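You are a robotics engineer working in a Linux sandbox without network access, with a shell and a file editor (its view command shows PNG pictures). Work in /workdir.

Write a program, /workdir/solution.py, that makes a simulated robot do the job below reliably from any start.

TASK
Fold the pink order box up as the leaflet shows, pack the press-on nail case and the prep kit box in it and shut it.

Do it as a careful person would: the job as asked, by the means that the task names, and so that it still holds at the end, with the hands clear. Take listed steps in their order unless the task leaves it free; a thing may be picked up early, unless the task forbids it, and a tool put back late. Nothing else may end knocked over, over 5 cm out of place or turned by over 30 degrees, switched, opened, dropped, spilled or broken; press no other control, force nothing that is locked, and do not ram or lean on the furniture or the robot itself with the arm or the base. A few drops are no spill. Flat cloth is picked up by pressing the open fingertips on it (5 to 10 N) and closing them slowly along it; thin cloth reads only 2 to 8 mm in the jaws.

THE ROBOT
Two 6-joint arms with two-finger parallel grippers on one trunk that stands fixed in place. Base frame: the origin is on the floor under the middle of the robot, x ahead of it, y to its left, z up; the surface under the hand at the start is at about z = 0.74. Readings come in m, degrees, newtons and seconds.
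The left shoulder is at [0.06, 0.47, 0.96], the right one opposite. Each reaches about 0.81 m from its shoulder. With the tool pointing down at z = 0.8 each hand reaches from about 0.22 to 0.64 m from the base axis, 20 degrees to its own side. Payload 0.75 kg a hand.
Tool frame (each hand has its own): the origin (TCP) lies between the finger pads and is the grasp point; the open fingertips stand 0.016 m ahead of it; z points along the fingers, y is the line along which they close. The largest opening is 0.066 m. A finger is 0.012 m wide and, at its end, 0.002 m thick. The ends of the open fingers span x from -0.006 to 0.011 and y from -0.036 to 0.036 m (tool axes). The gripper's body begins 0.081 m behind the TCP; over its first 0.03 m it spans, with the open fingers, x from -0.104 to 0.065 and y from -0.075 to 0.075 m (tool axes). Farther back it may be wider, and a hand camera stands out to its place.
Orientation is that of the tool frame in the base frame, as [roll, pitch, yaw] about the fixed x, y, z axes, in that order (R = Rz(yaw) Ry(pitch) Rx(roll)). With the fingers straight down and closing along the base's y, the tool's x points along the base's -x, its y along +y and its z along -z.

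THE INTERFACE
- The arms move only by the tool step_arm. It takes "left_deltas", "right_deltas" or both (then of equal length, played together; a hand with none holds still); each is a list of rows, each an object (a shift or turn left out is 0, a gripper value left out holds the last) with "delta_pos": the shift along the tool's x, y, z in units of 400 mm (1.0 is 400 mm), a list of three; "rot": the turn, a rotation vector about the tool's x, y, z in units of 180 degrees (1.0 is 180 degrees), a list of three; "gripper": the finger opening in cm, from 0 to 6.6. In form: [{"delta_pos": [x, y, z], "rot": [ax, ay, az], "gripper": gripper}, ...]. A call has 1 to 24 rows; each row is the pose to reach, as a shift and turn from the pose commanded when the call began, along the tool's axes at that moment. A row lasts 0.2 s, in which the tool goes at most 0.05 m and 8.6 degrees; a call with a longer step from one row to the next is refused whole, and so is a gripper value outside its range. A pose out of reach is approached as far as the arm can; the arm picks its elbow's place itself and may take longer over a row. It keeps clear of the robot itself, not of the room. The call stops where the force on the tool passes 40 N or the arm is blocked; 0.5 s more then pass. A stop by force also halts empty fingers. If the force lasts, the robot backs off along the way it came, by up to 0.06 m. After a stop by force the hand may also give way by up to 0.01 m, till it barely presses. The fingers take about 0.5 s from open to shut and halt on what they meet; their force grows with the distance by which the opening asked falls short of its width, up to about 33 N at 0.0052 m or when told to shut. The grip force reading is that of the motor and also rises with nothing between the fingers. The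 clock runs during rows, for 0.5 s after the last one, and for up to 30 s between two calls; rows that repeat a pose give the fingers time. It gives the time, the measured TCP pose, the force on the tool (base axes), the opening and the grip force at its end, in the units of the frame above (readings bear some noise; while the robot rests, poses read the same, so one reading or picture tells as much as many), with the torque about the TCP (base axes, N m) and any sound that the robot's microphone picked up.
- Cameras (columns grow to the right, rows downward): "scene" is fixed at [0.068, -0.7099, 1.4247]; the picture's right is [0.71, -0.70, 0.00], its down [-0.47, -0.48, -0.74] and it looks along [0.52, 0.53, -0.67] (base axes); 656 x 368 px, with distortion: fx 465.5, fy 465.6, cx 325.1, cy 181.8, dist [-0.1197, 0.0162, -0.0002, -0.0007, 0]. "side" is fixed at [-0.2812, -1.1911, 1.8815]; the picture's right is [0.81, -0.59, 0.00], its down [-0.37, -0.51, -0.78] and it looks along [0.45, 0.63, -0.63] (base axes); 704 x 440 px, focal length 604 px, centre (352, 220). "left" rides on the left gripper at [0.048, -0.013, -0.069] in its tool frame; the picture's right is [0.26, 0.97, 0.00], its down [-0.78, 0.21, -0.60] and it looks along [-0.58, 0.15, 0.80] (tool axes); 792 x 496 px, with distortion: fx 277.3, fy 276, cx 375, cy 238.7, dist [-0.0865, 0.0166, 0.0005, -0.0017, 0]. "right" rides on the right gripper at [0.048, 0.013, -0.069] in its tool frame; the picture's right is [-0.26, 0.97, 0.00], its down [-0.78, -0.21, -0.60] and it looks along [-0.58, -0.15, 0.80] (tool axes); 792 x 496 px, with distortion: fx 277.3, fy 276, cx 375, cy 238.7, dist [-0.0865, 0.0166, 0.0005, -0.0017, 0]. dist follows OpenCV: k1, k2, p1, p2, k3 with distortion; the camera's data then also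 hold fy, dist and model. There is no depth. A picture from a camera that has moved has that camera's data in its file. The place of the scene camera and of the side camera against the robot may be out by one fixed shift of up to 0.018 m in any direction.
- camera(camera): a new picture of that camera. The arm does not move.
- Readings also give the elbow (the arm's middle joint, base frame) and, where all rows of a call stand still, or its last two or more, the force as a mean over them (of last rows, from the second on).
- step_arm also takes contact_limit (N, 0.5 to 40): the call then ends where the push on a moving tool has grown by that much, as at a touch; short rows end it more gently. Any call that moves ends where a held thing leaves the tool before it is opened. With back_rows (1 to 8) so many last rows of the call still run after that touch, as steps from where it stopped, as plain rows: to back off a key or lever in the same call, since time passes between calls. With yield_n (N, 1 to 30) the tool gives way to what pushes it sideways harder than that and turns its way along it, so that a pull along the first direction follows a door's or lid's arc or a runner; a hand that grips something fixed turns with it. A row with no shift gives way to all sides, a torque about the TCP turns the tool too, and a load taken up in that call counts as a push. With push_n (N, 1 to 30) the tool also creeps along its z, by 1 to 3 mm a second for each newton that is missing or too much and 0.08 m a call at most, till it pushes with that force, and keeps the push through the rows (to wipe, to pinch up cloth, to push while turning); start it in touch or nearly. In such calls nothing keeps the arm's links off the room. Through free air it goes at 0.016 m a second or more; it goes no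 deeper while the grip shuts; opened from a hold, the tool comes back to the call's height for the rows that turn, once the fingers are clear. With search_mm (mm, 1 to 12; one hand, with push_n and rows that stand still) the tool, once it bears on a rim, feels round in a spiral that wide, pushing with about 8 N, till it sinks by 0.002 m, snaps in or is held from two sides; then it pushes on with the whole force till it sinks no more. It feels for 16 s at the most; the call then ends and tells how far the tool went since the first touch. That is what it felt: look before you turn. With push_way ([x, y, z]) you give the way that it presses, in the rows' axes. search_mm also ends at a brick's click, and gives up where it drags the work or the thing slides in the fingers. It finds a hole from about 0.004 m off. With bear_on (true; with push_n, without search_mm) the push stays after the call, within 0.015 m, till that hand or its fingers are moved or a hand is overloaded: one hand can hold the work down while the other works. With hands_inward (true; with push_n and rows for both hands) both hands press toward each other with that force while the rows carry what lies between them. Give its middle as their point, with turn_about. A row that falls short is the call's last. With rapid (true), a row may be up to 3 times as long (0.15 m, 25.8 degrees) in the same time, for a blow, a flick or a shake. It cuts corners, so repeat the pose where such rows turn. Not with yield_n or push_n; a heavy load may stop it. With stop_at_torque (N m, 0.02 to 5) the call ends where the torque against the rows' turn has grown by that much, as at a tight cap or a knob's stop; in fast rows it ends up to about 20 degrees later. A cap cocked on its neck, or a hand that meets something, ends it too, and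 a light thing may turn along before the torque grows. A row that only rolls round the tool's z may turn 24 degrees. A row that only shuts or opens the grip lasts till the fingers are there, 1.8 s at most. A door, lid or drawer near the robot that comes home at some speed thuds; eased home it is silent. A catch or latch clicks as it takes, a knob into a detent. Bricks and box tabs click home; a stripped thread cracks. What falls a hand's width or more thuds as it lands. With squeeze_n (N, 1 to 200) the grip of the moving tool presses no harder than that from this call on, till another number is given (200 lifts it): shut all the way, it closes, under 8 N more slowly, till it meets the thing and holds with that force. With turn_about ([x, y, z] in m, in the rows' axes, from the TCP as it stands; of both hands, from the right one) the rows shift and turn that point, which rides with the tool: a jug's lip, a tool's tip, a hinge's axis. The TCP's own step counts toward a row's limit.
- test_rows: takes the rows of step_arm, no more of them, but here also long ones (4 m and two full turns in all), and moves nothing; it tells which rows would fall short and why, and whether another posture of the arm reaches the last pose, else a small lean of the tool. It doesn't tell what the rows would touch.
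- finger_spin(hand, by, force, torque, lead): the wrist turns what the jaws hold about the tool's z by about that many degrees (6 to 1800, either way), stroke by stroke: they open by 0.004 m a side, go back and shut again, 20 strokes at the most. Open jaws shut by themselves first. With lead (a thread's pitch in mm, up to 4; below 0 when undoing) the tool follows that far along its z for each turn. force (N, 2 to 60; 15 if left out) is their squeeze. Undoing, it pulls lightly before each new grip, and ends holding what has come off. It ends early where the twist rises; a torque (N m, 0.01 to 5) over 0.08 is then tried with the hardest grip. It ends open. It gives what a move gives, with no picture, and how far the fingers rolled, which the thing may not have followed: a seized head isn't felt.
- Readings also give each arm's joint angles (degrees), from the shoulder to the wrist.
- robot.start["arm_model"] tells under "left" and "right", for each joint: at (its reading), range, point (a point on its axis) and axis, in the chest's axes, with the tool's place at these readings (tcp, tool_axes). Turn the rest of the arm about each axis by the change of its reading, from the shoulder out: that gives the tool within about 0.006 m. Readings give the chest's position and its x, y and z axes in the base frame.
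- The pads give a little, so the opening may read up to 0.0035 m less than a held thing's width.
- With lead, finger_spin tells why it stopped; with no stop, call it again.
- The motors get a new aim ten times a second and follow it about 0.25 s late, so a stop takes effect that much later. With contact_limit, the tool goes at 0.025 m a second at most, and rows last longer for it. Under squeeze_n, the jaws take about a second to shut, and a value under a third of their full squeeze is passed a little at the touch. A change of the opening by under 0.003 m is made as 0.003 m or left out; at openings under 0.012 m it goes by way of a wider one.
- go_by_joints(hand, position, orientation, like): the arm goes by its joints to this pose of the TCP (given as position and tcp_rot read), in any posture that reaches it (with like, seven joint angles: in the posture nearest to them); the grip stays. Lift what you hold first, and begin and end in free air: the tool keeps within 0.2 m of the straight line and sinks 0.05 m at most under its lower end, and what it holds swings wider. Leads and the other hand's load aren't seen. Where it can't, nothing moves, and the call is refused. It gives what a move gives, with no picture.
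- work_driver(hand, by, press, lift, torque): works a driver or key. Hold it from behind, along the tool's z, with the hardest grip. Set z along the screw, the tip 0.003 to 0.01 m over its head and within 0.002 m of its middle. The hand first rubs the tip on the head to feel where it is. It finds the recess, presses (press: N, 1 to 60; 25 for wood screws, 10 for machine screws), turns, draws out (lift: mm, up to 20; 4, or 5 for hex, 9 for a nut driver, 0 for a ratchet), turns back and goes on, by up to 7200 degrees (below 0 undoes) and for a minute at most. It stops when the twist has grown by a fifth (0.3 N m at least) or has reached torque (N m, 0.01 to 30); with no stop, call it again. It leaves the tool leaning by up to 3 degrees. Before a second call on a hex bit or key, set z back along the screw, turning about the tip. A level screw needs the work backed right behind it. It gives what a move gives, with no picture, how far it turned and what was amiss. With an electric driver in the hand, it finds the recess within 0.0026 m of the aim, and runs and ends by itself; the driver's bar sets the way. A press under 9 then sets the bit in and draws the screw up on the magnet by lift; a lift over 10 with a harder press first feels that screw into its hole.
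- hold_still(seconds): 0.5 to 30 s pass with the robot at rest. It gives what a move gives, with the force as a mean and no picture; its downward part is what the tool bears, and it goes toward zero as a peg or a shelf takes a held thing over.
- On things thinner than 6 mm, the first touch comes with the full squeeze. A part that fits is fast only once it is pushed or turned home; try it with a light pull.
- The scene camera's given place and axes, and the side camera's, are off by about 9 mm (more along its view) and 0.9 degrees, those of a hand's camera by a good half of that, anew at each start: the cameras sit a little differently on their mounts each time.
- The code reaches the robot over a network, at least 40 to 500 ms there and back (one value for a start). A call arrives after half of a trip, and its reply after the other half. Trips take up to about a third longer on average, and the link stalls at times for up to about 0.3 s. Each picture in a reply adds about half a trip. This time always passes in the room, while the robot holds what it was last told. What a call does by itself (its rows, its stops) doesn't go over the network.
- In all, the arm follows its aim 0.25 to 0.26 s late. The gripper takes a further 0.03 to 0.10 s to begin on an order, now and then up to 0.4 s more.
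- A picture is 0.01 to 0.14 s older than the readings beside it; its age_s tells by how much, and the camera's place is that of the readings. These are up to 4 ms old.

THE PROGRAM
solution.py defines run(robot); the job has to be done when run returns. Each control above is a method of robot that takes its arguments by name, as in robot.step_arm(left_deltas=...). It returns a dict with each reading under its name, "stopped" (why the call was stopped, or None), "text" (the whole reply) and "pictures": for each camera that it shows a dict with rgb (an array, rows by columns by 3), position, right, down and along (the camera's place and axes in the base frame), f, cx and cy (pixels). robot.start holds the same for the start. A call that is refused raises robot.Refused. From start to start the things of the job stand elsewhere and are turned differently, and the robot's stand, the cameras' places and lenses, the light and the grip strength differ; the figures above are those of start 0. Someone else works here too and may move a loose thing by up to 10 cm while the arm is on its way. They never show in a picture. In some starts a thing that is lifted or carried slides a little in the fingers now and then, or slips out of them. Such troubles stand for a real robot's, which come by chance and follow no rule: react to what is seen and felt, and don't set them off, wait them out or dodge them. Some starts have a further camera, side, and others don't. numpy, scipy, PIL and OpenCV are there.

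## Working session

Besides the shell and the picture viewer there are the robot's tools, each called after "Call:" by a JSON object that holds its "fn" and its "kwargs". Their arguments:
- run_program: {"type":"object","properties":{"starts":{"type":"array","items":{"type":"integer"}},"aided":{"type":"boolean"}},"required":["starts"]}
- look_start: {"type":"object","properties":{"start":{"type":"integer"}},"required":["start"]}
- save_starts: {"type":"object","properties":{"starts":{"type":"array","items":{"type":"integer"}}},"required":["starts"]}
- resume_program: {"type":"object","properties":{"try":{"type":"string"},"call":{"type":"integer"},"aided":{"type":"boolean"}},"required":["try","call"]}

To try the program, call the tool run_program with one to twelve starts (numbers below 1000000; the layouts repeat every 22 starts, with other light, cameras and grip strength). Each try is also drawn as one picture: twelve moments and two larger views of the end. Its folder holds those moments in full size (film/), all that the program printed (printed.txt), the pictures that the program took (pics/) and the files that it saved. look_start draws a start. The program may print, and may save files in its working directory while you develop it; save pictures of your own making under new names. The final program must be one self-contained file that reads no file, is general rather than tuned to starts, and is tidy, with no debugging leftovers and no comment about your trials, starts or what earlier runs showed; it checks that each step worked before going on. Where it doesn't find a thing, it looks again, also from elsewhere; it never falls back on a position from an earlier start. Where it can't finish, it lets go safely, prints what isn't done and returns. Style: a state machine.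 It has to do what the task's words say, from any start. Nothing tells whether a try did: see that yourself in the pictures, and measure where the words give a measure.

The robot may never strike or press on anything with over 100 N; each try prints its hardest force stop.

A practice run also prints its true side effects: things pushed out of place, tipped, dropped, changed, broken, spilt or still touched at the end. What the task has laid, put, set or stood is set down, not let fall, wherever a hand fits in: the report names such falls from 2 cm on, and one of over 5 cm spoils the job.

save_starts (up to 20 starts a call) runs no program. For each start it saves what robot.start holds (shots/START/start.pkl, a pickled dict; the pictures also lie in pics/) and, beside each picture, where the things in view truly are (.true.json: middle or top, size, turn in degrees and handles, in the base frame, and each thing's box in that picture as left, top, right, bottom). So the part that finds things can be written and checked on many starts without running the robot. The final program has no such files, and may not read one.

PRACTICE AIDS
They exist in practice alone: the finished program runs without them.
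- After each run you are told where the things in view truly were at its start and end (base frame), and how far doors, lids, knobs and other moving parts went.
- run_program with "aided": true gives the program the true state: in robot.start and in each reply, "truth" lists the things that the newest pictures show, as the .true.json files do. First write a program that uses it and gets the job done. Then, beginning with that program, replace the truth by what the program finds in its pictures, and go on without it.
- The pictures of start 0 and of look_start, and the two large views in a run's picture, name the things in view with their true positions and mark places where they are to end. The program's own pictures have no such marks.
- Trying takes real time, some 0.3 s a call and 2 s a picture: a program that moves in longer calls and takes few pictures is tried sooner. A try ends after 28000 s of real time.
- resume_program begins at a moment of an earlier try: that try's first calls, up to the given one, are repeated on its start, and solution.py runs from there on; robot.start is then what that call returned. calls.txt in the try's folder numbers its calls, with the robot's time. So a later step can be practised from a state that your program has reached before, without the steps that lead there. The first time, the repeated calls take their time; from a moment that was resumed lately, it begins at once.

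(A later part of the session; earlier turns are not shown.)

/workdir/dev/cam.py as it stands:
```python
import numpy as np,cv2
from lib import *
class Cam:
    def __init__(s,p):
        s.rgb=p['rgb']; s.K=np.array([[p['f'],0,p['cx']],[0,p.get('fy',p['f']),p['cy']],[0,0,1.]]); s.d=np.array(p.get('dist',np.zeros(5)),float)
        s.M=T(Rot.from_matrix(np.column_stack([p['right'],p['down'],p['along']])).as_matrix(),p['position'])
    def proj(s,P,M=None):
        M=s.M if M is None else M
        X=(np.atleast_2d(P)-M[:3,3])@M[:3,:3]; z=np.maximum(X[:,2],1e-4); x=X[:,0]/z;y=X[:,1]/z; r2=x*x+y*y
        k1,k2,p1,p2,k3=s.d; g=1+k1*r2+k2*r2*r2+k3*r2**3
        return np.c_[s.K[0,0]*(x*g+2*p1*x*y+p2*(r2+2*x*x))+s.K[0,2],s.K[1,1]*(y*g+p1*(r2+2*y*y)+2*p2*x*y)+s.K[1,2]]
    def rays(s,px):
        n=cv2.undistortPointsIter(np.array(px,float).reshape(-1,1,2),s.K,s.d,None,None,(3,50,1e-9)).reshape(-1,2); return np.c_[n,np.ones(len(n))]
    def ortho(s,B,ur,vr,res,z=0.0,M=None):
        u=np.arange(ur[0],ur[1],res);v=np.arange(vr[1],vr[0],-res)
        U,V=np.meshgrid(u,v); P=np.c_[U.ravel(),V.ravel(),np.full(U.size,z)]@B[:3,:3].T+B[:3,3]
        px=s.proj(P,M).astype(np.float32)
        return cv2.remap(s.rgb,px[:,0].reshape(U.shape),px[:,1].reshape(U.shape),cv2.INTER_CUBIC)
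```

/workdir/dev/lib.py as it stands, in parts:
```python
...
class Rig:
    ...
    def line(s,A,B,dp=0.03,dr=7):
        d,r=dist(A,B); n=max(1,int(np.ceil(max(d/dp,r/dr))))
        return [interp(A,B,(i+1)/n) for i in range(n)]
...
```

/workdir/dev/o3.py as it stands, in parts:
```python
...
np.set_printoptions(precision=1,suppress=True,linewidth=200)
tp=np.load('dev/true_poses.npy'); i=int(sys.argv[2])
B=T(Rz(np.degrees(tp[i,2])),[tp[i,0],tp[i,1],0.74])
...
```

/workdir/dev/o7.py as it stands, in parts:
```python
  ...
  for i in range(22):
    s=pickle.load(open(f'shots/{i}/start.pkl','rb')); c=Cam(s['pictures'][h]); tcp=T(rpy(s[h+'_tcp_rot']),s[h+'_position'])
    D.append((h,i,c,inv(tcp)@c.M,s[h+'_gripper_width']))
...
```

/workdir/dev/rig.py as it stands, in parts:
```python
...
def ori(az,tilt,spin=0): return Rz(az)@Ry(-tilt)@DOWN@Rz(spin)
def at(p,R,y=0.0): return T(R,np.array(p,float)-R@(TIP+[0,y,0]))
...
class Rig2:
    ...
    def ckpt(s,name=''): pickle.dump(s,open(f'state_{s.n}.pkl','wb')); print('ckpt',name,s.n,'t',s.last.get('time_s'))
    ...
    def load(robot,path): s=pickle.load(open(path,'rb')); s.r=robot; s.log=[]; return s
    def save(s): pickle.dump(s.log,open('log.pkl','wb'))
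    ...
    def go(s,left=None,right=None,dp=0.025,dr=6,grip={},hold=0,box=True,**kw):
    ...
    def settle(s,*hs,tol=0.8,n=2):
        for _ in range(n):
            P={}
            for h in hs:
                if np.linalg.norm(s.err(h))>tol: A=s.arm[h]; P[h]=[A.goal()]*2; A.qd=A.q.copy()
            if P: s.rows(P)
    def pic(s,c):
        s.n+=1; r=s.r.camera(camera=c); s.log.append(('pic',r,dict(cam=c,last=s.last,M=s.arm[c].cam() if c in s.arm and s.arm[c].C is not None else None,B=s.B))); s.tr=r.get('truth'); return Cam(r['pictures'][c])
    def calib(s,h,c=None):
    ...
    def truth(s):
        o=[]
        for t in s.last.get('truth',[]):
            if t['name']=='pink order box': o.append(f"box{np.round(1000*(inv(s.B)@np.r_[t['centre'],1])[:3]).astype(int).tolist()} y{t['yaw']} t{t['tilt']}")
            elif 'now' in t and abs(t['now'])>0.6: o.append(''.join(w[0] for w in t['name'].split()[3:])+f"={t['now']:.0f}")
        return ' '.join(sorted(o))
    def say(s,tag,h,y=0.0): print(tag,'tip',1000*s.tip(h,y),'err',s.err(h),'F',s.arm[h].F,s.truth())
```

```bash
cd /workdir; cat > solution.py <<'E'
import sys; sys.path.insert(0,'/workdir/dev')
from rig import *
def run(robot):
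    g=Rig2.load(robot,'/workdir/runs/008_start16/state_40.pkl')
    try:
        RR=ori(90,52,90); y=-0.033
        def arc(a,r,u=0.0): a=np.radians(a); return [u,-0.0845-r*np.cos(a),0.0015+r*np.sin(a)]
        g.go(right=[at([0,-0.16,0.04],RR,y),at([0,-0.155,0.008],RR,y)],grip={'right':0.066},hold=1); g.settle('right'); g.say('pre','right',y)
        g.go(right=[at([0,-0.135,0.007],RR,y)],dp=0.01,free=False); g.say('in','right',y)
        a0=10
        for a1,back in ((60,10),(90,40),(110,55),(130,70),(150,90)):
            g.go(right=[at(arc(a,0.045),RR,y) for a in np.arange(a0,a1+1,10)],dp=0.01,hold=1,free=False); g.say(f'to{a1}','right',y)
            g.go(right=[at(arc(a,0.045),RR,y) for a in np.arange(a1,back-1,-10)],dp=0.01,hold=3,free=False); g.say('  back','right',y)
            a0=back
        g.pic('right'); g.pic('scene'); g.ckpt('end')
    finally: g.save()
E
```

```text
(no output)
```

Call:
{"fn": "resume_program", "kwargs": {"try": "runs/008_start16", "call": 40, "aided": true}}

```text
start 16: the program ran to its end; ended at 106 s after 16 calls; force stops 0; side effects: order box is still touched; order box right side is still touched; picture: runs/009_start16/film.png
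truly, at the start (base frame, m): pink order box middle [0.321, -0.055, 0.741], turned -88.0 degrees; press-on nail case middle [0.287, 0.24, 0.754], turned -87.0 degrees; pink order box inside top [0.323, -0.055, 0.743], turned -88.0 degrees; prep kit box middle [0.361, 0.24, 0.754], turned -95.0 degrees; pink order box back wall middle [0.416, -0.052, 0.741], turned to -0.0 degrees (shut 90.0, open 0.0); pink order box right side middle [0.325, -0.17, 0.741], turned to -0.0 degrees (shut 90.0, open 0.0); pink order box right back ear middle [0.417, -0.167, 0.741], turned to 0.0 degrees (shut 90.0, open 0.0); pink order box front wall middle [0.226, -0.058, 0.741], turned to -0.0 degrees (shut 90.0, open 0.0); pink order box right front ear middle [0.232, -0.173, 0.741], turned to -0.0 degrees (shut 90.0, open 0.0); pink order box left side middle [0.317, 0.06, 0.741], turned to -0.0 degrees (shut 90.0, open 0.0); pink order box wall top middle [0.194, -0.059, 0.741], turned to -0.0 degrees (shut 90.0, open 0.0); pink order box left back ear middle [0.41, 0.063, 0.741], turned to 0.0 degrees (shut 90.0, open 0.0); pink order box lid middle [0.506, -0.049, 0.741], turned to -0.0 degrees (shut 90.0, open 0.0); pink order box inner wall middle [0.162, -0.06, 0.741], turned to -0.0 degrees (shut 90.0, open 0.0); pink order box left front ear middle [0.225, 0.057, 0.741], turned to -0.0 degrees (shut 90.0, open 0.0); pink order box right lid wing middle [0.512, -0.152, 0.741], turned to 0.0 degrees (shut 90.0, open 0.0)
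truly, at the end (base frame, m): pink order box middle [0.325, -0.051, 0.741], turned -87.0 degrees; press-on nail case middle [0.287, 0.24, 0.754], turned -87.0 degrees; pink order box inside top [0.327, -0.051, 0.743], turned -87.0 degrees; prep kit box middle [0.361, 0.24, 0.754], turned -95.0 degrees; pink order box right side middle [0.329, -0.137, 0.77], turned to 92.0 degrees (shut 90.0, open 0.0); pink order box left side middle [0.32, 0.064, 0.742], turned to 0.1 degrees (shut 90.0, open 0.0); pink order box back wall middle [0.42, -0.047, 0.742], turned to 0.0 degrees (shut 90.0, open 0.0); pink order box front wall middle [0.23, -0.056, 0.742], turned to 0.3 degrees (shut 90.0, open 0.0); pink order box right front ear middle [0.237, -0.147, 0.77], turned to -11.3 degrees (shut 90.0, open 0.0); pink order box right back ear middle [0.421, -0.138, 0.77], turned to -11.2 degrees (shut 90.0, open 0.0); pink order box left back ear middle [0.412, 0.068, 0.742], turned to 0.0 degrees (shut 90.0, open 0.0); pink order box left front ear middle [0.227, 0.059, 0.742], turned to 0.1 degrees (shut 90.0, open 0.0); pink order box wall top middle [0.198, -0.057, 0.742], turned to 0.0 degrees (shut 90.0, open 0.0); pink order box inner wall middle [0.167, -0.058, 0.742], turned to 0.0 degrees (shut 90.0, open 0.0); pink order box lid middle [0.51, -0.043, 0.742], turned to -0.0 degrees (shut 90.0, open 0.0); pink order box left lid wing middle [0.509, 0.06, 0.742], turned to 0.1 degrees (shut 90.0, open 0.0)
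truly, parts that move: pink order box back wall turns from 90 (shut) to 0 (open) degrees: -0 at the start, -0 to -0 on the way, 0 at the end; pink order box right side turns from 90 (shut) to 0 (open) degrees: -0 at the start, -0 to 146.4 on the way, 92 at the end; pink order box right back ear turns from 90 (shut) to 0 (open) degrees: 0 at the start, -24.3 to 0 on the way, -11.2 at the end; pink order box front wall turns from 90 (shut) to 0 (open) degrees: -0 at the start, -0 to 0.3 on the way, 0.3 at the end; pink order box right front ear turns from 90 (shut) to 0 (open) degrees: -0 at the start, -24.4 to -0 on the way, -11.3 at the end; pink order box left side turns from 90 (shut) to 0 (open) degrees: -0 at the start, -0 to 0.1 on the way, 0.1 at the end; pink order box wall top turns from 90 (shut) to 0 (open) degrees: -0 at the start, -0 to -0 on the way, 0 at the end; pink order box left back ear turns from 90 (shut) to 0 (open) degrees: 0 at the start, 0 to 0 on the way, 0 at the end
pre tip [  -0.7 -153.2    9.6] err [-1.   1.8  1.6] F [ 5.1  2.1 -6.3] box[3, 2, 1] y-88.0 t0 rs=15
in tip [  -2.5 -134.4    7.5] err [-2.4  0.6  0.5] F [-3.9 -3.7  4.3] box[3, 2, 1] y-88.0 t0 rs=15
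to60 tip [  -2.4 -110.7   36.8] err [-2.2 -3.4 -3.9] F [-0.1 -3.8 -9.6] box[3, 2, 2] y-88.0 t0 rs=57
  back tip [  -1.8 -128.1    9.5] err [-2.   0.7  0.1] F [-0.5  0.2  2.8] box[3, 2, 1] y-87.0 t0 rs=27
to90 tip [ -1.3 -88.1  45.3] err [-1.1 -3.5 -1.4] F [-4.1 -7.5  3.2] box[3, 2, 1] y-87.0 t0 rs=90
  back tip [  -0.8 -119.1   30.7] err [-1.   0.   0.2] F [1.7 1.6 3.6] box[3, 2, 1] y-87.0 t0 rs=45
to110 tip [ -0.8 -71.4  44. ] err [-0.7 -2.1  0. ] F [-4.1 -7.1  4.7] box[3, 2, 1] y-87.0 t0 rs=112
  back tip [  -1.1 -107.3   40.8] err [-1.2 -0.2  0.2] F [1.4 2.  1.5] box[3, 2, 1] y-87.0 t0 rs=64
to130 tip [ -0.2 -60.8  37.1] err [-0.3 -2.  -1.4] F [-5.  -6.5  5.3] box[3, 2, 1] y-87.0 t0 rs=129
  back tip [  0.4 -99.2  45. ] err [0.4 0.7 1.2] F [ 4.1  4.2 -6.3] box[3, 2, 1] y-87.0 t0 rs=76
to150 tip [ -0.  -50.   27.7] err [ 0.  -4.3  3.6] F [ -9.3 -16.9  16.5] box[4, 4, 1] y-87.0 t0 rbe=-24 rfe=-24 rs=146
  back tip [ -0.3 -85.2  48.7] err [-0.4 -0.7  2.2] F [ 4.4  4.6 -5.1] box[4, 4, 1] y-87.0 t0 rbe=-11 rfe=-11 rs=92
ckpt end 56 t 105.2
```

```bash
cd /workdir; cat > solution.py <<'E'
import sys; sys.path.insert(0,'/workdir/dev')
from rig import *
def run(robot):
    g=Rig2.load(robot,'/workdir/runs/008_start16/state_40.pkl')
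    try:
        RR=ori(90,52,90); y=-0.033
        def arc(a,r,u=0.0): a=np.radians(a); return [u,-0.0845-r*np.cos(a),0.0015+r*np.sin(a)]
        g.go(right=[at([0,-0.16,0.04],RR,y),at([0,-0.155,0.008],RR,y)],grip={'right':0.066},hold=1)
        g.go(right=[at([0,-0.135,0.007],RR,y)],dp=0.01,free=False)
        a0=10
        for a1,dw in ((90,0),(90,0),(90,12),(120,0),(120,0),(120,12),(133,0),(140,0)):
            g.go(right=[at(arc(a,0.045),RR,y) for a in np.linspace(a0,a1,8)],dp=0.015,hold=1,free=False); g.say(f'to{a1}','right',y)
            if dw: robot.hold_still(seconds=dw); g.n+=1
            g.go(right=[at(arc(a,0.045),RR,y) for a in np.linspace(a1,25,7)],dp=0.02,hold=1,free=False); print('   back',dw,g.arm['right'].F,g.truth())
            a0=25
        g.last=robot.hold_still(seconds=20); g.n+=1; print(g.truth()); g.ckpt('end')
    finally: g.save()
E
```

```text
(no output)
```

Call:
{"fn": "resume_program", "kwargs": {"try": "runs/008_start16", "call": 40, "aided": true}}

```text
start 16: the program ran to its end; ended at 164 s after 21 calls; force stops 0; side effects: order box is still touched; picture: runs/010_start16/film.png
truly, at the start (base frame, m): pink order box middle [0.321, -0.055, 0.741], turned -88.0 degrees; press-on nail case middle [0.287, 0.24, 0.754], turned -87.0 degrees; pink order box inside top [0.323, -0.055, 0.743], turned -88.0 degrees; prep kit box middle [0.361, 0.24, 0.754], turned -95.0 degrees; pink order box back wall middle [0.416, -0.052, 0.741], turned to -0.0 degrees (shut 90.0, open 0.0); pink order box right side middle [0.325, -0.17, 0.741], turned to -0.0 degrees (shut 90.0, open 0.0); pink order box right back ear middle [0.417, -0.167, 0.741], turned to 0.0 degrees (shut 90.0, open 0.0); pink order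 box front wall middle [0.226, -0.058, 0.741], turned to -0.0 degrees (shut 90.0, open 0.0); pink order box right front ear middle [0.232, -0.173, 0.741], turned to -0.0 degrees (shut 90.0, open 0.0); pink order box left side middle [0.317, 0.06, 0.741], turned to -0.0 degrees (shut 90.0, open 0.0); pink order box wall top middle [0.194, -0.059, 0.741], turned to -0.0 degrees (shut 90.0, open 0.0); pink order box left back ear middle [0.41, 0.063, 0.741], turned to 0.0 degrees (shut 90.0, open 0.0); pink order box lid middle [0.506, -0.049, 0.741], turned to -0.0 degrees (shut 90.0, open 0.0); pink order box inner wall middle [0.162, -0.06, 0.741], turned to -0.0 degrees (shut 90.0, open 0.0); pink order box left front ear middle [0.225, 0.057, 0.741], turned to -0.0 degrees (shut 90.0, open 0.0); pink order box right lid wing middle [0.512, -0.152, 0.741], turned to 0.0 degrees (shut 90.0, open 0.0)
truly, at the end (base frame, m): pink order box middle [0.324, -0.053, 0.741], turned -88.0 degrees; press-on nail case middle [0.287, 0.24, 0.754], turned -87.0 degrees; pink order box inside top [0.326, -0.053, 0.743], turned -88.0 degrees; prep kit box middle [0.361, 0.24, 0.754], turned -95.0 degrees; pink order box right side middle [0.328, -0.145, 0.77], turned to 79.6 degrees (shut 90.0, open 0.0); pink order box left side middle [0.319, 0.062, 0.742], turned to 0.0 degrees (shut 90.0, open 0.0); pink order box right front ear middle [0.236, -0.149, 0.769], turned to -0.9 degrees (shut 90.0, open 0.0); pink order box back wall middle [0.42, -0.049, 0.741], turned to 0.0 degrees (shut 90.0, open 0.0); pink order box right back ear middle [0.421, -0.142, 0.769], turned to -0.9 degrees (shut 90.0, open 0.0); pink order box front wall middle [0.229, -0.057, 0.742], turned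 to 0.0 degrees (shut 90.0, open 0.0); pink order box left back ear middle [0.412, 0.065, 0.742], turned to 0.0 degrees (shut 90.0, open 0.0); pink order box left front ear middle [0.227, 0.058, 0.742], turned to 0.0 degrees (shut 90.0, open 0.0); pink order box wall top middle [0.197, -0.059, 0.742], turned to -0.0 degrees (shut 90.0, open 0.0); pink order box inner wall middle [0.166, -0.06, 0.742], turned to -0.0 degrees (shut 90.0, open 0.0); pink order box lid middle [0.509, -0.046, 0.741], turned to -0.0 degrees (shut 90.0, open 0.0); pink order box left lid wing middle [0.508, 0.058, 0.742], turned to 0.0 degrees (shut 90.0, open 0.0)
truly, parts that move: pink order box back wall turns from 90 (shut) to 0 (open) degrees: -0 at the start, -0 to -0 on the way, 0 at the end; pink order box right side turns from 90 (shut) to 0 (open) degrees: -0 at the start, -0 to 140.8 on the way, 79.6 at the end; pink order box right back ear turns from 90 (shut) to 0 (open) degrees: 0 at the start, -10.9 to 0 on the way, -0.9 at the end; pink order box front wall turns from 90 (shut) to 0 (open) degrees: -0 at the start, -0 to -0 on the way, 0 at the end; pink order box right front ear turns from 90 (shut) to 0 (open) degrees: -0 at the start, -10.9 to -0 on the way, -0.9 at the end; pink order box left side turns from 90 (shut) to 0 (open) degrees: -0 at the start, -0 to -0 on the way, 0 at the end; pink order box wall top turns from 90 (shut) to 0 (open) degrees: -0 at the start, -0 to -0 on the way, -0 at the end; pink order box left back ear turns from 90 (shut) to 0 (open) degrees: 0 at the start, 0 to 0 on the way, 0 at the end
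to90 tip [  0.8 -87.   45.4] err [ 1.1 -2.3 -1.2] F [-4.5 -6.9  3.1] box[3, 2, 1] y-87.0 t0 rs=92
   back 0 [1.6 1.4 2.9] box[3, 2, 1] y-87.0 t0 rs=46
to90 tip [ -0.6 -87.2  45.8] err [-0.4 -2.5 -0.9] F [-4.6 -7.6  3.4] box[3, 2, 1] y-87.0 t0 rs=91
   back 0 [1.3 2.4 2.8] box[3, 2, 1] y-88.0 t0 rs=48
to90 tip [  0.  -88.4  45.4] err [ 0.1 -3.7 -1.2] F [-4.2 -7.   3.7] box[3, 2, 1] y-88.0 t0 rs=90
   back 12 [1.5 0.9 2. ] box[3, 2, 1] y-88.0 t0 rs=52
to120 tip [  0.5 -64.3  39.7] err [ 0.5 -2.1 -0.9] F [-3.6 -7.   4. ] box[3, 2, 1] y-88.0 t0 rs=123
   back 0 [1.1 1.6 3.4] box[3, 2, 1] y-88.0 t0 rs=63
to120 tip [  0.5 -64.5  38.5] err [ 0.6 -2.4 -2.1] F [-3.8 -6.5  4.9] box[3, 2, 1] y-88.0 t0 rs=124
   back 0 [2.2 1.9 2.8] box[3, 2, 1] y-88.0 t0 rs=67
to120 tip [ -0.4 -64.3  38.6] err [-0.3 -2.1 -2. ] F [-4.4 -6.5  4.4] box[3, 2, 1] y-88.0 t0 rs=124
   back 12 [1.6 0.8 3.4] box[3, 2, 1] y-88.0 t0 rs=73
to133 tip [ -0.5 -57.2  33.5] err [-0.5 -3.2 -1.1] F [-6.  -9.8  6.6] box[3, 2, 1] y-88.0 t0 rbe=-2 rfe=-2 rs=136
   back 0 [2.3 1.3 2.8] box[3, 2, 1] y-88.0 t0 rbe=-1 rfe=-1 rs=76
to140 tip [  0.3 -54.7  30.8] err [ 0.3 -4.6  0.3] F [ -6.4 -14.    9.9] box[3, 2, 1] y-88.0 t0 rbe=-11 rfe=-11 rs=141
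   back 0 [1.2 1.4 3. ] box[3, 2, 1] y-88.0 t0 rbe=-1 rfe=-1 rs=80
box[3, 2, 1] y-88.0 t0 rbe=-1 rfe=-1 rs=80
ckpt end 61 t 163.4
```

```bash
cd /workdir; cat > dev/o8.py <<'E'
import sys; sys.path.insert(0,'/workdir/dev')
from blank import *
from PIL import Image
tp=np.load('dev/true_poses.npy'); ims=[]
for i,cn in((0,'side'),(15,'scene'),(16,'scene'),(7,'scene'),(6,'scene'),(18,'scene')):
    s=pickle.load(open(f'shots/{i}/start.pkl','rb')); c=Cam(s['pictures'][cn])
    im=c.ortho(np.eye(4),(0.0,0.9),(-0.7,0.6),0.002,0.74); im=np.ascontiguousarray((255*(im/255.)**0.7).astype(np.uint8))
    for x in np.arange(0,0.9,0.1): cv2.line(im,(int(x/.002),0),(int(x/.002),650),(255,255,0) if abs(x-0.5)<.01 else (90,90,0))
    for y in np.arange(-.7,0.6,0.1): cv2.line(im,(0,int((.6-y)/.002)),(450,int((.6-y)/.002)),(255,255,0) if abs(y)<.01 else (90,90,0))
    cv2.putText(im,str(i),(5,20),0,0.7,(255,0,0),2); ims.append(im)
Image.fromarray(np.vstack([np.hstack(ims[:3]),np.hstack(ims[3:])])).save('v.png')
E
python3 dev/o8.py
```

```text
(no output)
```

View /workdir/v.png

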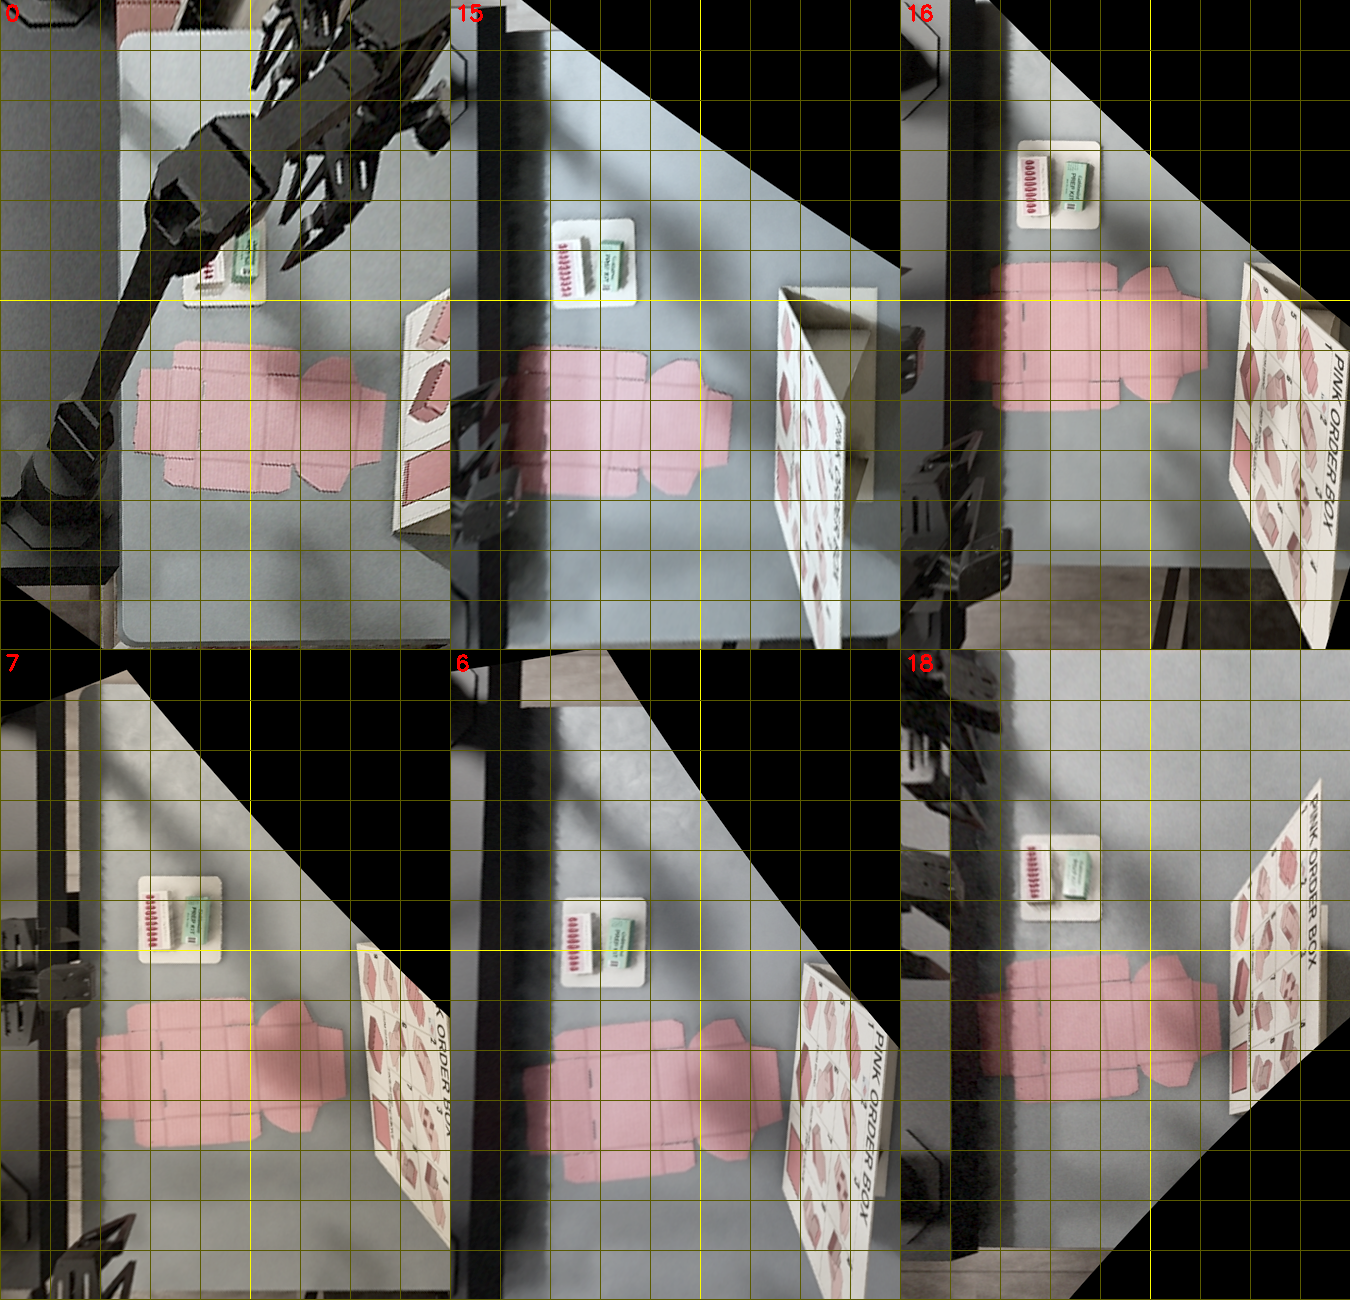

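```bash
cd /workdir; ls; ls dev runs; cat dev/lib.py; cat dev/rig.py
```

```text
dev
pics
runs
shots
solution.py
start0
v.png
v2.png
dev:
__pycache__
an1.py
an2.py
an3.py
blank.py
cam.py
fing.py
geo_fit.py
lib.py
mont.py
o1.py
o2.py
o3.py
o4.py
o5.py
o6.py
o7.py
o8.py
rig.py
true_poses.npy

runs:
003_start0
004_start8
005_start16
006_start16
007_start16
008_start16
009_start16
010_start16
import numpy as np, pickle, time
from scipy.spatial.transform import Rotation as Rot
def rpy(a): return Rot.from_euler('xyz',a,degrees=True).as_matrix()
def rv(v): return Rot.from_rotvec(v).as_matrix()
def logR(R): return Rot.from_matrix(R).as_rotvec()
def unit(v): v=np.array(v,float); return v/np.linalg.norm(v)
def T(R=None,p=None):
    M=np.eye(4)
    if R is not None: M[:3,:3]=R
    if p is not None: M[:3,3]=p
    return M
def inv(M): return T(M[:3,:3].T,-M[:3,:3].T@M[:3,3])
def toolR(z,x):
    z=unit(z); x=np.array(x,float); x=unit(x-z*(x@z)); return np.column_stack([x,np.cross(z,x),z])
def Rz(d): return rv([0,0,np.radians(d)])
def Ry(d): return rv([0,np.radians(d),0])
def Rx(d): return rv([np.radians(d),0,0])
DOWN=toolR([0,0,-1],[-1,0,0])
IDX=[0,1,3,4,5,6]
def skew(a): return np.array([[0,-a[2],a[1]],[a[2],0,-a[0]],[-a[1],a[0],0]])
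class Kin:
    def __init__(s,start,side):
        m=start['arm_model'][side]
        C=T(np.array(start['chest axes']).T,start['chest position'])
        s.at=np.radians(np.array(m['at'])[IDX]); s.rng=np.radians(np.array(m['range'])[IDX])
        s.pt=[C[:3,:3]@m['point'][i]+C[:3,3] for i in IDX]
        s.ax=[unit(C[:3,:3]@m['axis'][i]) for i in IDX]
        s.K=[skew(a) for a in s.ax]; s.K2=[k@k for k in s.K]
        s.M=C@T(Rot.from_matrix(np.array(m['tool_axes']).T).as_matrix(),m['tcp'])
    def fk(s,q,jac=False):
        R=np.eye(3);p=np.zeros(3);A=[];P=[]
        for i in range(6):
            A.append(R@s.ax[i]);P.append(R@s.pt[i]+p)
            d=q[i]-s.at[i]; r=np.eye(3)+np.sin(d)*s.K[i]+(1-np.cos(d))*s.K2[i]
            p=p+R@(s.pt[i]-r@s.pt[i]); R=R@r
        M=T(R,p)@s.M
        if not jac: return M
        A=np.array(A);P=np.array(P)
        return M,np.vstack([np.cross(A,M[:3,3]-P).T,A.T]),A,P
    def ik(s,G,q):
        q=np.array(q,float)
        for _ in range(60):
            M,J,_,_=s.fk(q,True)
            e=np.r_[G[:3,3]-M[:3,3],logR(G[:3,:3]@M[:3,:3].T)]
            if np.abs(e).max()<1e-6: break
            d=J.T@np.linalg.solve(J@J.T+1e-5*np.eye(6),e)
            q+=d*min(1,0.3/np.abs(d).max())
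        return q,np.abs(e).max()
def interp(A,B,f):
    return T(A[:3,:3]@rv(logR(A[:3,:3].T@B[:3,:3])*f),A[:3,3]+(B[:3,3]-A[:3,3])*f)
def dist(A,B): return np.linalg.norm(A[:3,3]-B[:3,3]),np.degrees(np.linalg.norm(logR(A[:3,:3].T@B[:3,:3])))
class Rig:
    def __init__(s,robot):
        s.r=robot; s.last=robot.start; s.log=[]
        s.cmd={h:s.pose(h) for h in('left','right')}
        s.kin={h:Kin(robot.start,h) for h in('left','right')} if 'arm_model' in robot.start else None
        s.log.append(('start',{k:v for k,v in robot.start.items()},None))
    def pose(s,h): return T(rpy(s.last[h+'_tcp_rot']),s.last[h+'_position'])
    def q(s,h): return np.radians(np.array(s.last[h+'_joint angles'])[IDX])
    def rows(s,paths,grip={},**kw):
        n=max(len(p) for p in paths.values())
        for a in range(0,n,24):
            args={}
            for h,p in paths.items():
                p=(list(p)+[p[-1]]*n)[:n][a:a+24]; I=inv(s.cmd[h]); R=[]
                for G in p:
                    D=I@G; row={'delta_pos':(D[:3,3]/0.4).tolist(),'rot':(logR(D[:3,:3])/np.pi).tolist()}
                    if h in grip: row['gripper']=grip[h]*100
                    R.append(row)
                args[h+'_deltas']=R; s.cmd[h]=p[-1].copy()
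            s.last=s.r.step_arm(**args,**kw)
            s.log.append(('move',s.last,{h:c.copy() for h,c in s.cmd.items()}))
            if s.last['stopped']: print('STOP',s.last['stopped']); return False
        return True
    def line(s,A,B,dp=0.03,dr=7):
        d,r=dist(A,B); n=max(1,int(np.ceil(max(d/dp,r/dr))))
        return [interp(A,B,(i+1)/n) for i in range(n)]
    def go(s,left=None,right=None,dp=0.03,dr=7,grip={},hold=0,**kw):
        P={}
        for h,G in(('left',left),('right',right)):
            if G is None: continue
            if not isinstance(G,list): G=[G]
            A=s.cmd[h];P[h]=[]
            for B in G: P[h]+=s.line(A,B,dp,dr);A=B
            P[h]+=[A]*hold
        return s.rows(P,grip,**kw)
    def pic(s,c):
        r=s.r.camera(camera=c); s.log.append(('pic',r,dict(cam=c,last=s.last))); return r
    def save(s): pickle.dump(s.log,open('log.pkl','wb'))
from lib import *
from cam import Cam
import blank, fing, os
from scipy.optimize import least_squares
np.set_printoptions(precision=1,suppress=True,linewidth=200)
TIP=np.array([0.0035,0,0.016])
HANDS=('left','right')
def ori(az,tilt,spin=0): return Rz(az)@Ry(-tilt)@DOWN@Rz(spin)
def at(p,R,y=0.0): return T(R,np.array(p,float)-R@(TIP+[0,y,0]))
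PRIOR=np.r_[np.radians([.7,.7,.9,1.2,1.5,3]),np.radians([.4,.7,.4]),[.0015,.0015,.002],np.radians([.4]*3),np.radians([.25]*3),[.002]*3]
MEAN=np.zeros(21); MEAN[6:9]=np.radians([.2,-.7,-.4])
class Arm:
    def __init__(s,start,h):
        s.h=h; s.kin=Kin(start,h); s.x=MEAN.copy(); s.C=None
        s.read(start); s.cmd=s.tcp.copy(); s.qd=s.q.copy(); s.sg=np.zeros(6)
        s.fr=np.radians([.18,1.08,.53,.15,.3,.15]); s.bias=np.radians([0,-.52,.08,0,0,0]); s.turn=s.q.copy()
    def read(s,r):
        s.tcp=T(rpy(r[s.h+'_tcp_rot']),r[s.h+'_position']); q=np.radians(np.array(r[s.h+'_joint angles'])[IDX])
        M,J,_,_=s.kin.fk(q,True); e=np.r_[s.tcp[:3,3]-M[:3,3],logR(s.tcp[:3,:3]@M[:3,:3].T)]; w=np.array([1e4]*3+[1.5e3]*3)
        s.q=q+np.linalg.lstsq(np.vstack([J*w[:,None],np.eye(6)*1e3]),np.r_[e*w,np.zeros(6)],rcond=None)[0]
        s.w=r[s.h+'_gripper_width']; s.F=np.array(r[s.h+'_contact_force'])
    def true(s,q=None,x=None):
        q=s.q if q is None else q; x=s.x if x is None else x
        M,J,A,P=s.kin.fk(q,True); g=np.zeros(6)
        lev=lambda r,a: r[0]*a[1]-r[1]*a[0]
        g[1]=x[6]*lev(P[4]-P[1],A[1])/0.4; g[2]=x[7]*lev(P[4]-P[2],A[2])/0.3; g[4]=x[8]*lev(M[:3,2],A[4])
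        W=s.kin.fk(q+x[:6]+g); W[:3,3]+=W[:3,:3]@x[9:12]; R=rv(x[15:18])
        return T(R,P[1]-R@P[1]+x[18:21])@W
    def cam(s,q=None,x=None):
        x=s.x if x is None else x; R=rv(x[12:15])
        return s.true(q,x)@T(R,TIP-R@TIP)@s.C
    def solve(s,G,q):
        q=np.array(q,float)
        for _ in range(40):
            M=s.true(q); J=s.kin.fk(q,True)[1]; e=np.r_[G[:3,3]-M[:3,3],logR(G[:3,:3]@M[:3,:3].T)]
            if np.abs(e).max()<2e-5: break
            d=J.T@np.linalg.solve(J@J.T+1e-5*np.eye(6),e); q+=d*min(1,0.3/np.abs(d).max())
        if np.abs(e).max()>2e-3 or (q<s.kin.rng[:,0]+0.02).any() or (q>s.kin.rng[:,1]-0.02).any() or q[2]<0.3: raise ValueError(f'unreachable {s.h} {np.degrees(q)} {np.abs(e).max()}')
        return q
    def aim(s,G):
        q=s.solve(G,s.qd); s.sg=np.clip(s.sg+(q-s.qd)/np.radians(0.08),-1,1); s.qd=q
        s.qc=q+s.sg*s.fr+s.bias
        return s.kin.fk(s.qc)
    def learn(s,q0):
        e=(s.qd-s.q)*(np.abs(s.sg)>0.99)*((s.q-q0)*s.sg>np.radians(0.1)); e=np.clip(e,-0.02,0.02)
        s.fr=np.maximum(s.fr+0.4*e*s.sg,0); s.bias=s.bias+0.4*e
    def resync(s): s.cmd=s.tcp.copy(); s.qd=s.q.copy(); s.sg=np.clip(-s.bias/(s.fr+1e-4),-1,1)
    def goal(s): return s.true(s.qd)
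class Rig2:
    def __init__(s,robot):
        s.r=robot; s.last=robot.start; s.n=0; s.log=[]; s.arm={h:Arm(robot.start,h) for h in HANDS}; s.obs=[]; s.B=None
    def __getstate__(s): return {k:v for k,v in s.__dict__.items() if k not in('r','log')}
    def ckpt(s,name=''): pickle.dump(s,open(f'state_{s.n}.pkl','wb')); print('ckpt',name,s.n,'t',s.last.get('time_s'))
    @staticmethod
    def load(robot,path): s=pickle.load(open(path,'rb')); s.r=robot; s.log=[]; return s
    def save(s): pickle.dump(s.log,open('log.pkl','wb'))
    def rows(s,paths,grip={},free=True,**kw):
        n=max(len(p) for p in paths.values())
        for a in range(0,n,24):
            args={}
            for h,p in paths.items():
                A=s.arm[h]; p=(list(p)+[p[-1]]*n)[:n][a:a+24]; I=inv(A.cmd); R=[]
                for G in p:
                    C=A.aim(G); D=I@C; row={'delta_pos':(D[:3,3]/0.4).tolist(),'rot':(logR(D[:3,:3])/np.pi).tolist()}
                    if h in grip: row['gripper']=grip[h]*100
                    R.append(row)
                args[h+'_deltas']=R; A.cmd=C
            s.n+=1; s.last=s.r.step_arm(**args,**kw); q0={h:A.q for h,A in s.arm.items()}
            for A in s.arm.values(): A.read(s.last)
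            s.log.append(('move',s.last,{h:(A.qd.copy(),A.sg.copy(),A.q.copy(),A.cmd.copy()) for h,A in s.arm.items()}))
            if s.last['stopped']:
                print('STOP',s.last['stopped'])
                for A in s.arm.values(): A.resync()
                return False
            if free:
                for h in paths: s.arm[h].learn(q0[h])
        return True
    def go(s,left=None,right=None,dp=0.025,dr=6,grip={},hold=0,box=True,**kw):
        P={}
        for h,G in(('left',left),('right',right)):
            if G is None: continue
            if not isinstance(G,list): G=[G]
            A=s.arm[h].goal();P[h]=[]
            for B in G:
                if box: B=s.B@B
                d,r=dist(A,B); n=max(1,int(np.ceil(max(d/dp,r/dr)))); P[h]+=[interp(A,B,(i+1)/n) for i in range(n)];A=B
            P[h]+=[A]*hold
        return s.rows(P,grip,**kw)
    def settle(s,*hs,tol=0.8,n=2):
        for _ in range(n):
            P={}
            for h in hs:
                if np.linalg.norm(s.err(h))>tol: A=s.arm[h]; P[h]=[A.goal()]*2; A.qd=A.q.copy()
            if P: s.rows(P)
    def pic(s,c):
        s.n+=1; r=s.r.camera(camera=c); s.log.append(('pic',r,dict(cam=c,last=s.last,M=s.arm[c].cam() if c in s.arm and s.arm[c].C is not None else None,B=s.B))); s.tr=r.get('truth'); return Cam(r['pictures'][c])
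    def calib(s,h,c=None):
        A=s.arm[h]; c=c or s.pic(h)
        if A.C is None:
            A.C,inf=fing.finger_fit(c,inv(A.tcp)@c.M,A.w)
        M,inf=blank.fit(c,inv(s.B)@A.cam())
        if inf is None or inf['n']<0.5*inf['nok']: print('calib fail',h); return
        cov=np.linalg.inv(inf['H']/1.5**2+np.eye(6))+np.diag([5e-4**2]*3+[2e-3**2]*3)
        s.obs.append((h,A.q.copy(),s.B@M,np.linalg.inv(np.linalg.cholesky(cov))))
        e0=1000*((s.B@M@inv(A.cam())@A.true())[:3,3]-A.true()[:3,3])
        def f(z):
            x=MEAN+z*PRIOR; r=[z]
            for hh,q,W,S in s.obs:
                if hh==h: D=inv(W)@A.cam(q,x); r.append(S@np.r_[D[:3,3],logR(D[:3,:3])])
            return np.concatenate(r)
        A.x=MEAN+least_squares(f,(A.x-MEAN)/PRIOR,max_nfev=4).x*PRIOR
        print('calib',h,inf['n'],inf['nok'],'innov',e0)
    def tip(s,h,y=0.0): return (inv(s.B)@s.arm[h].true()@np.r_[TIP+[0,y,0],1])[:3]
    def err(s,h): A=s.arm[h]; return 1000*(inv(s.B)[:3,:3]@((A.true()-A.goal())@np.r_[TIP,1])[:3])
    def truth(s):
        o=[]
        for t in s.last.get('truth',[]):
            if t['name']=='pink order box': o.append(f"box{np.round(1000*(inv(s.B)@np.r_[t['centre'],1])[:3]).astype(int).tolist()} y{t['yaw']} t{t['tilt']}")
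            elif 'now' in t and abs(t['now'])>0.6: o.append(''.join(w[0] for w in t['name'].split()[3:])+f"={t['now']:.0f}")
        return ' '.join(sorted(o))
    def say(s,tag,h,y=0.0): print(tag,'tip',1000*s.tip(h,y),'err',s.err(h),'F',s.arm[h].F,s.truth())
```

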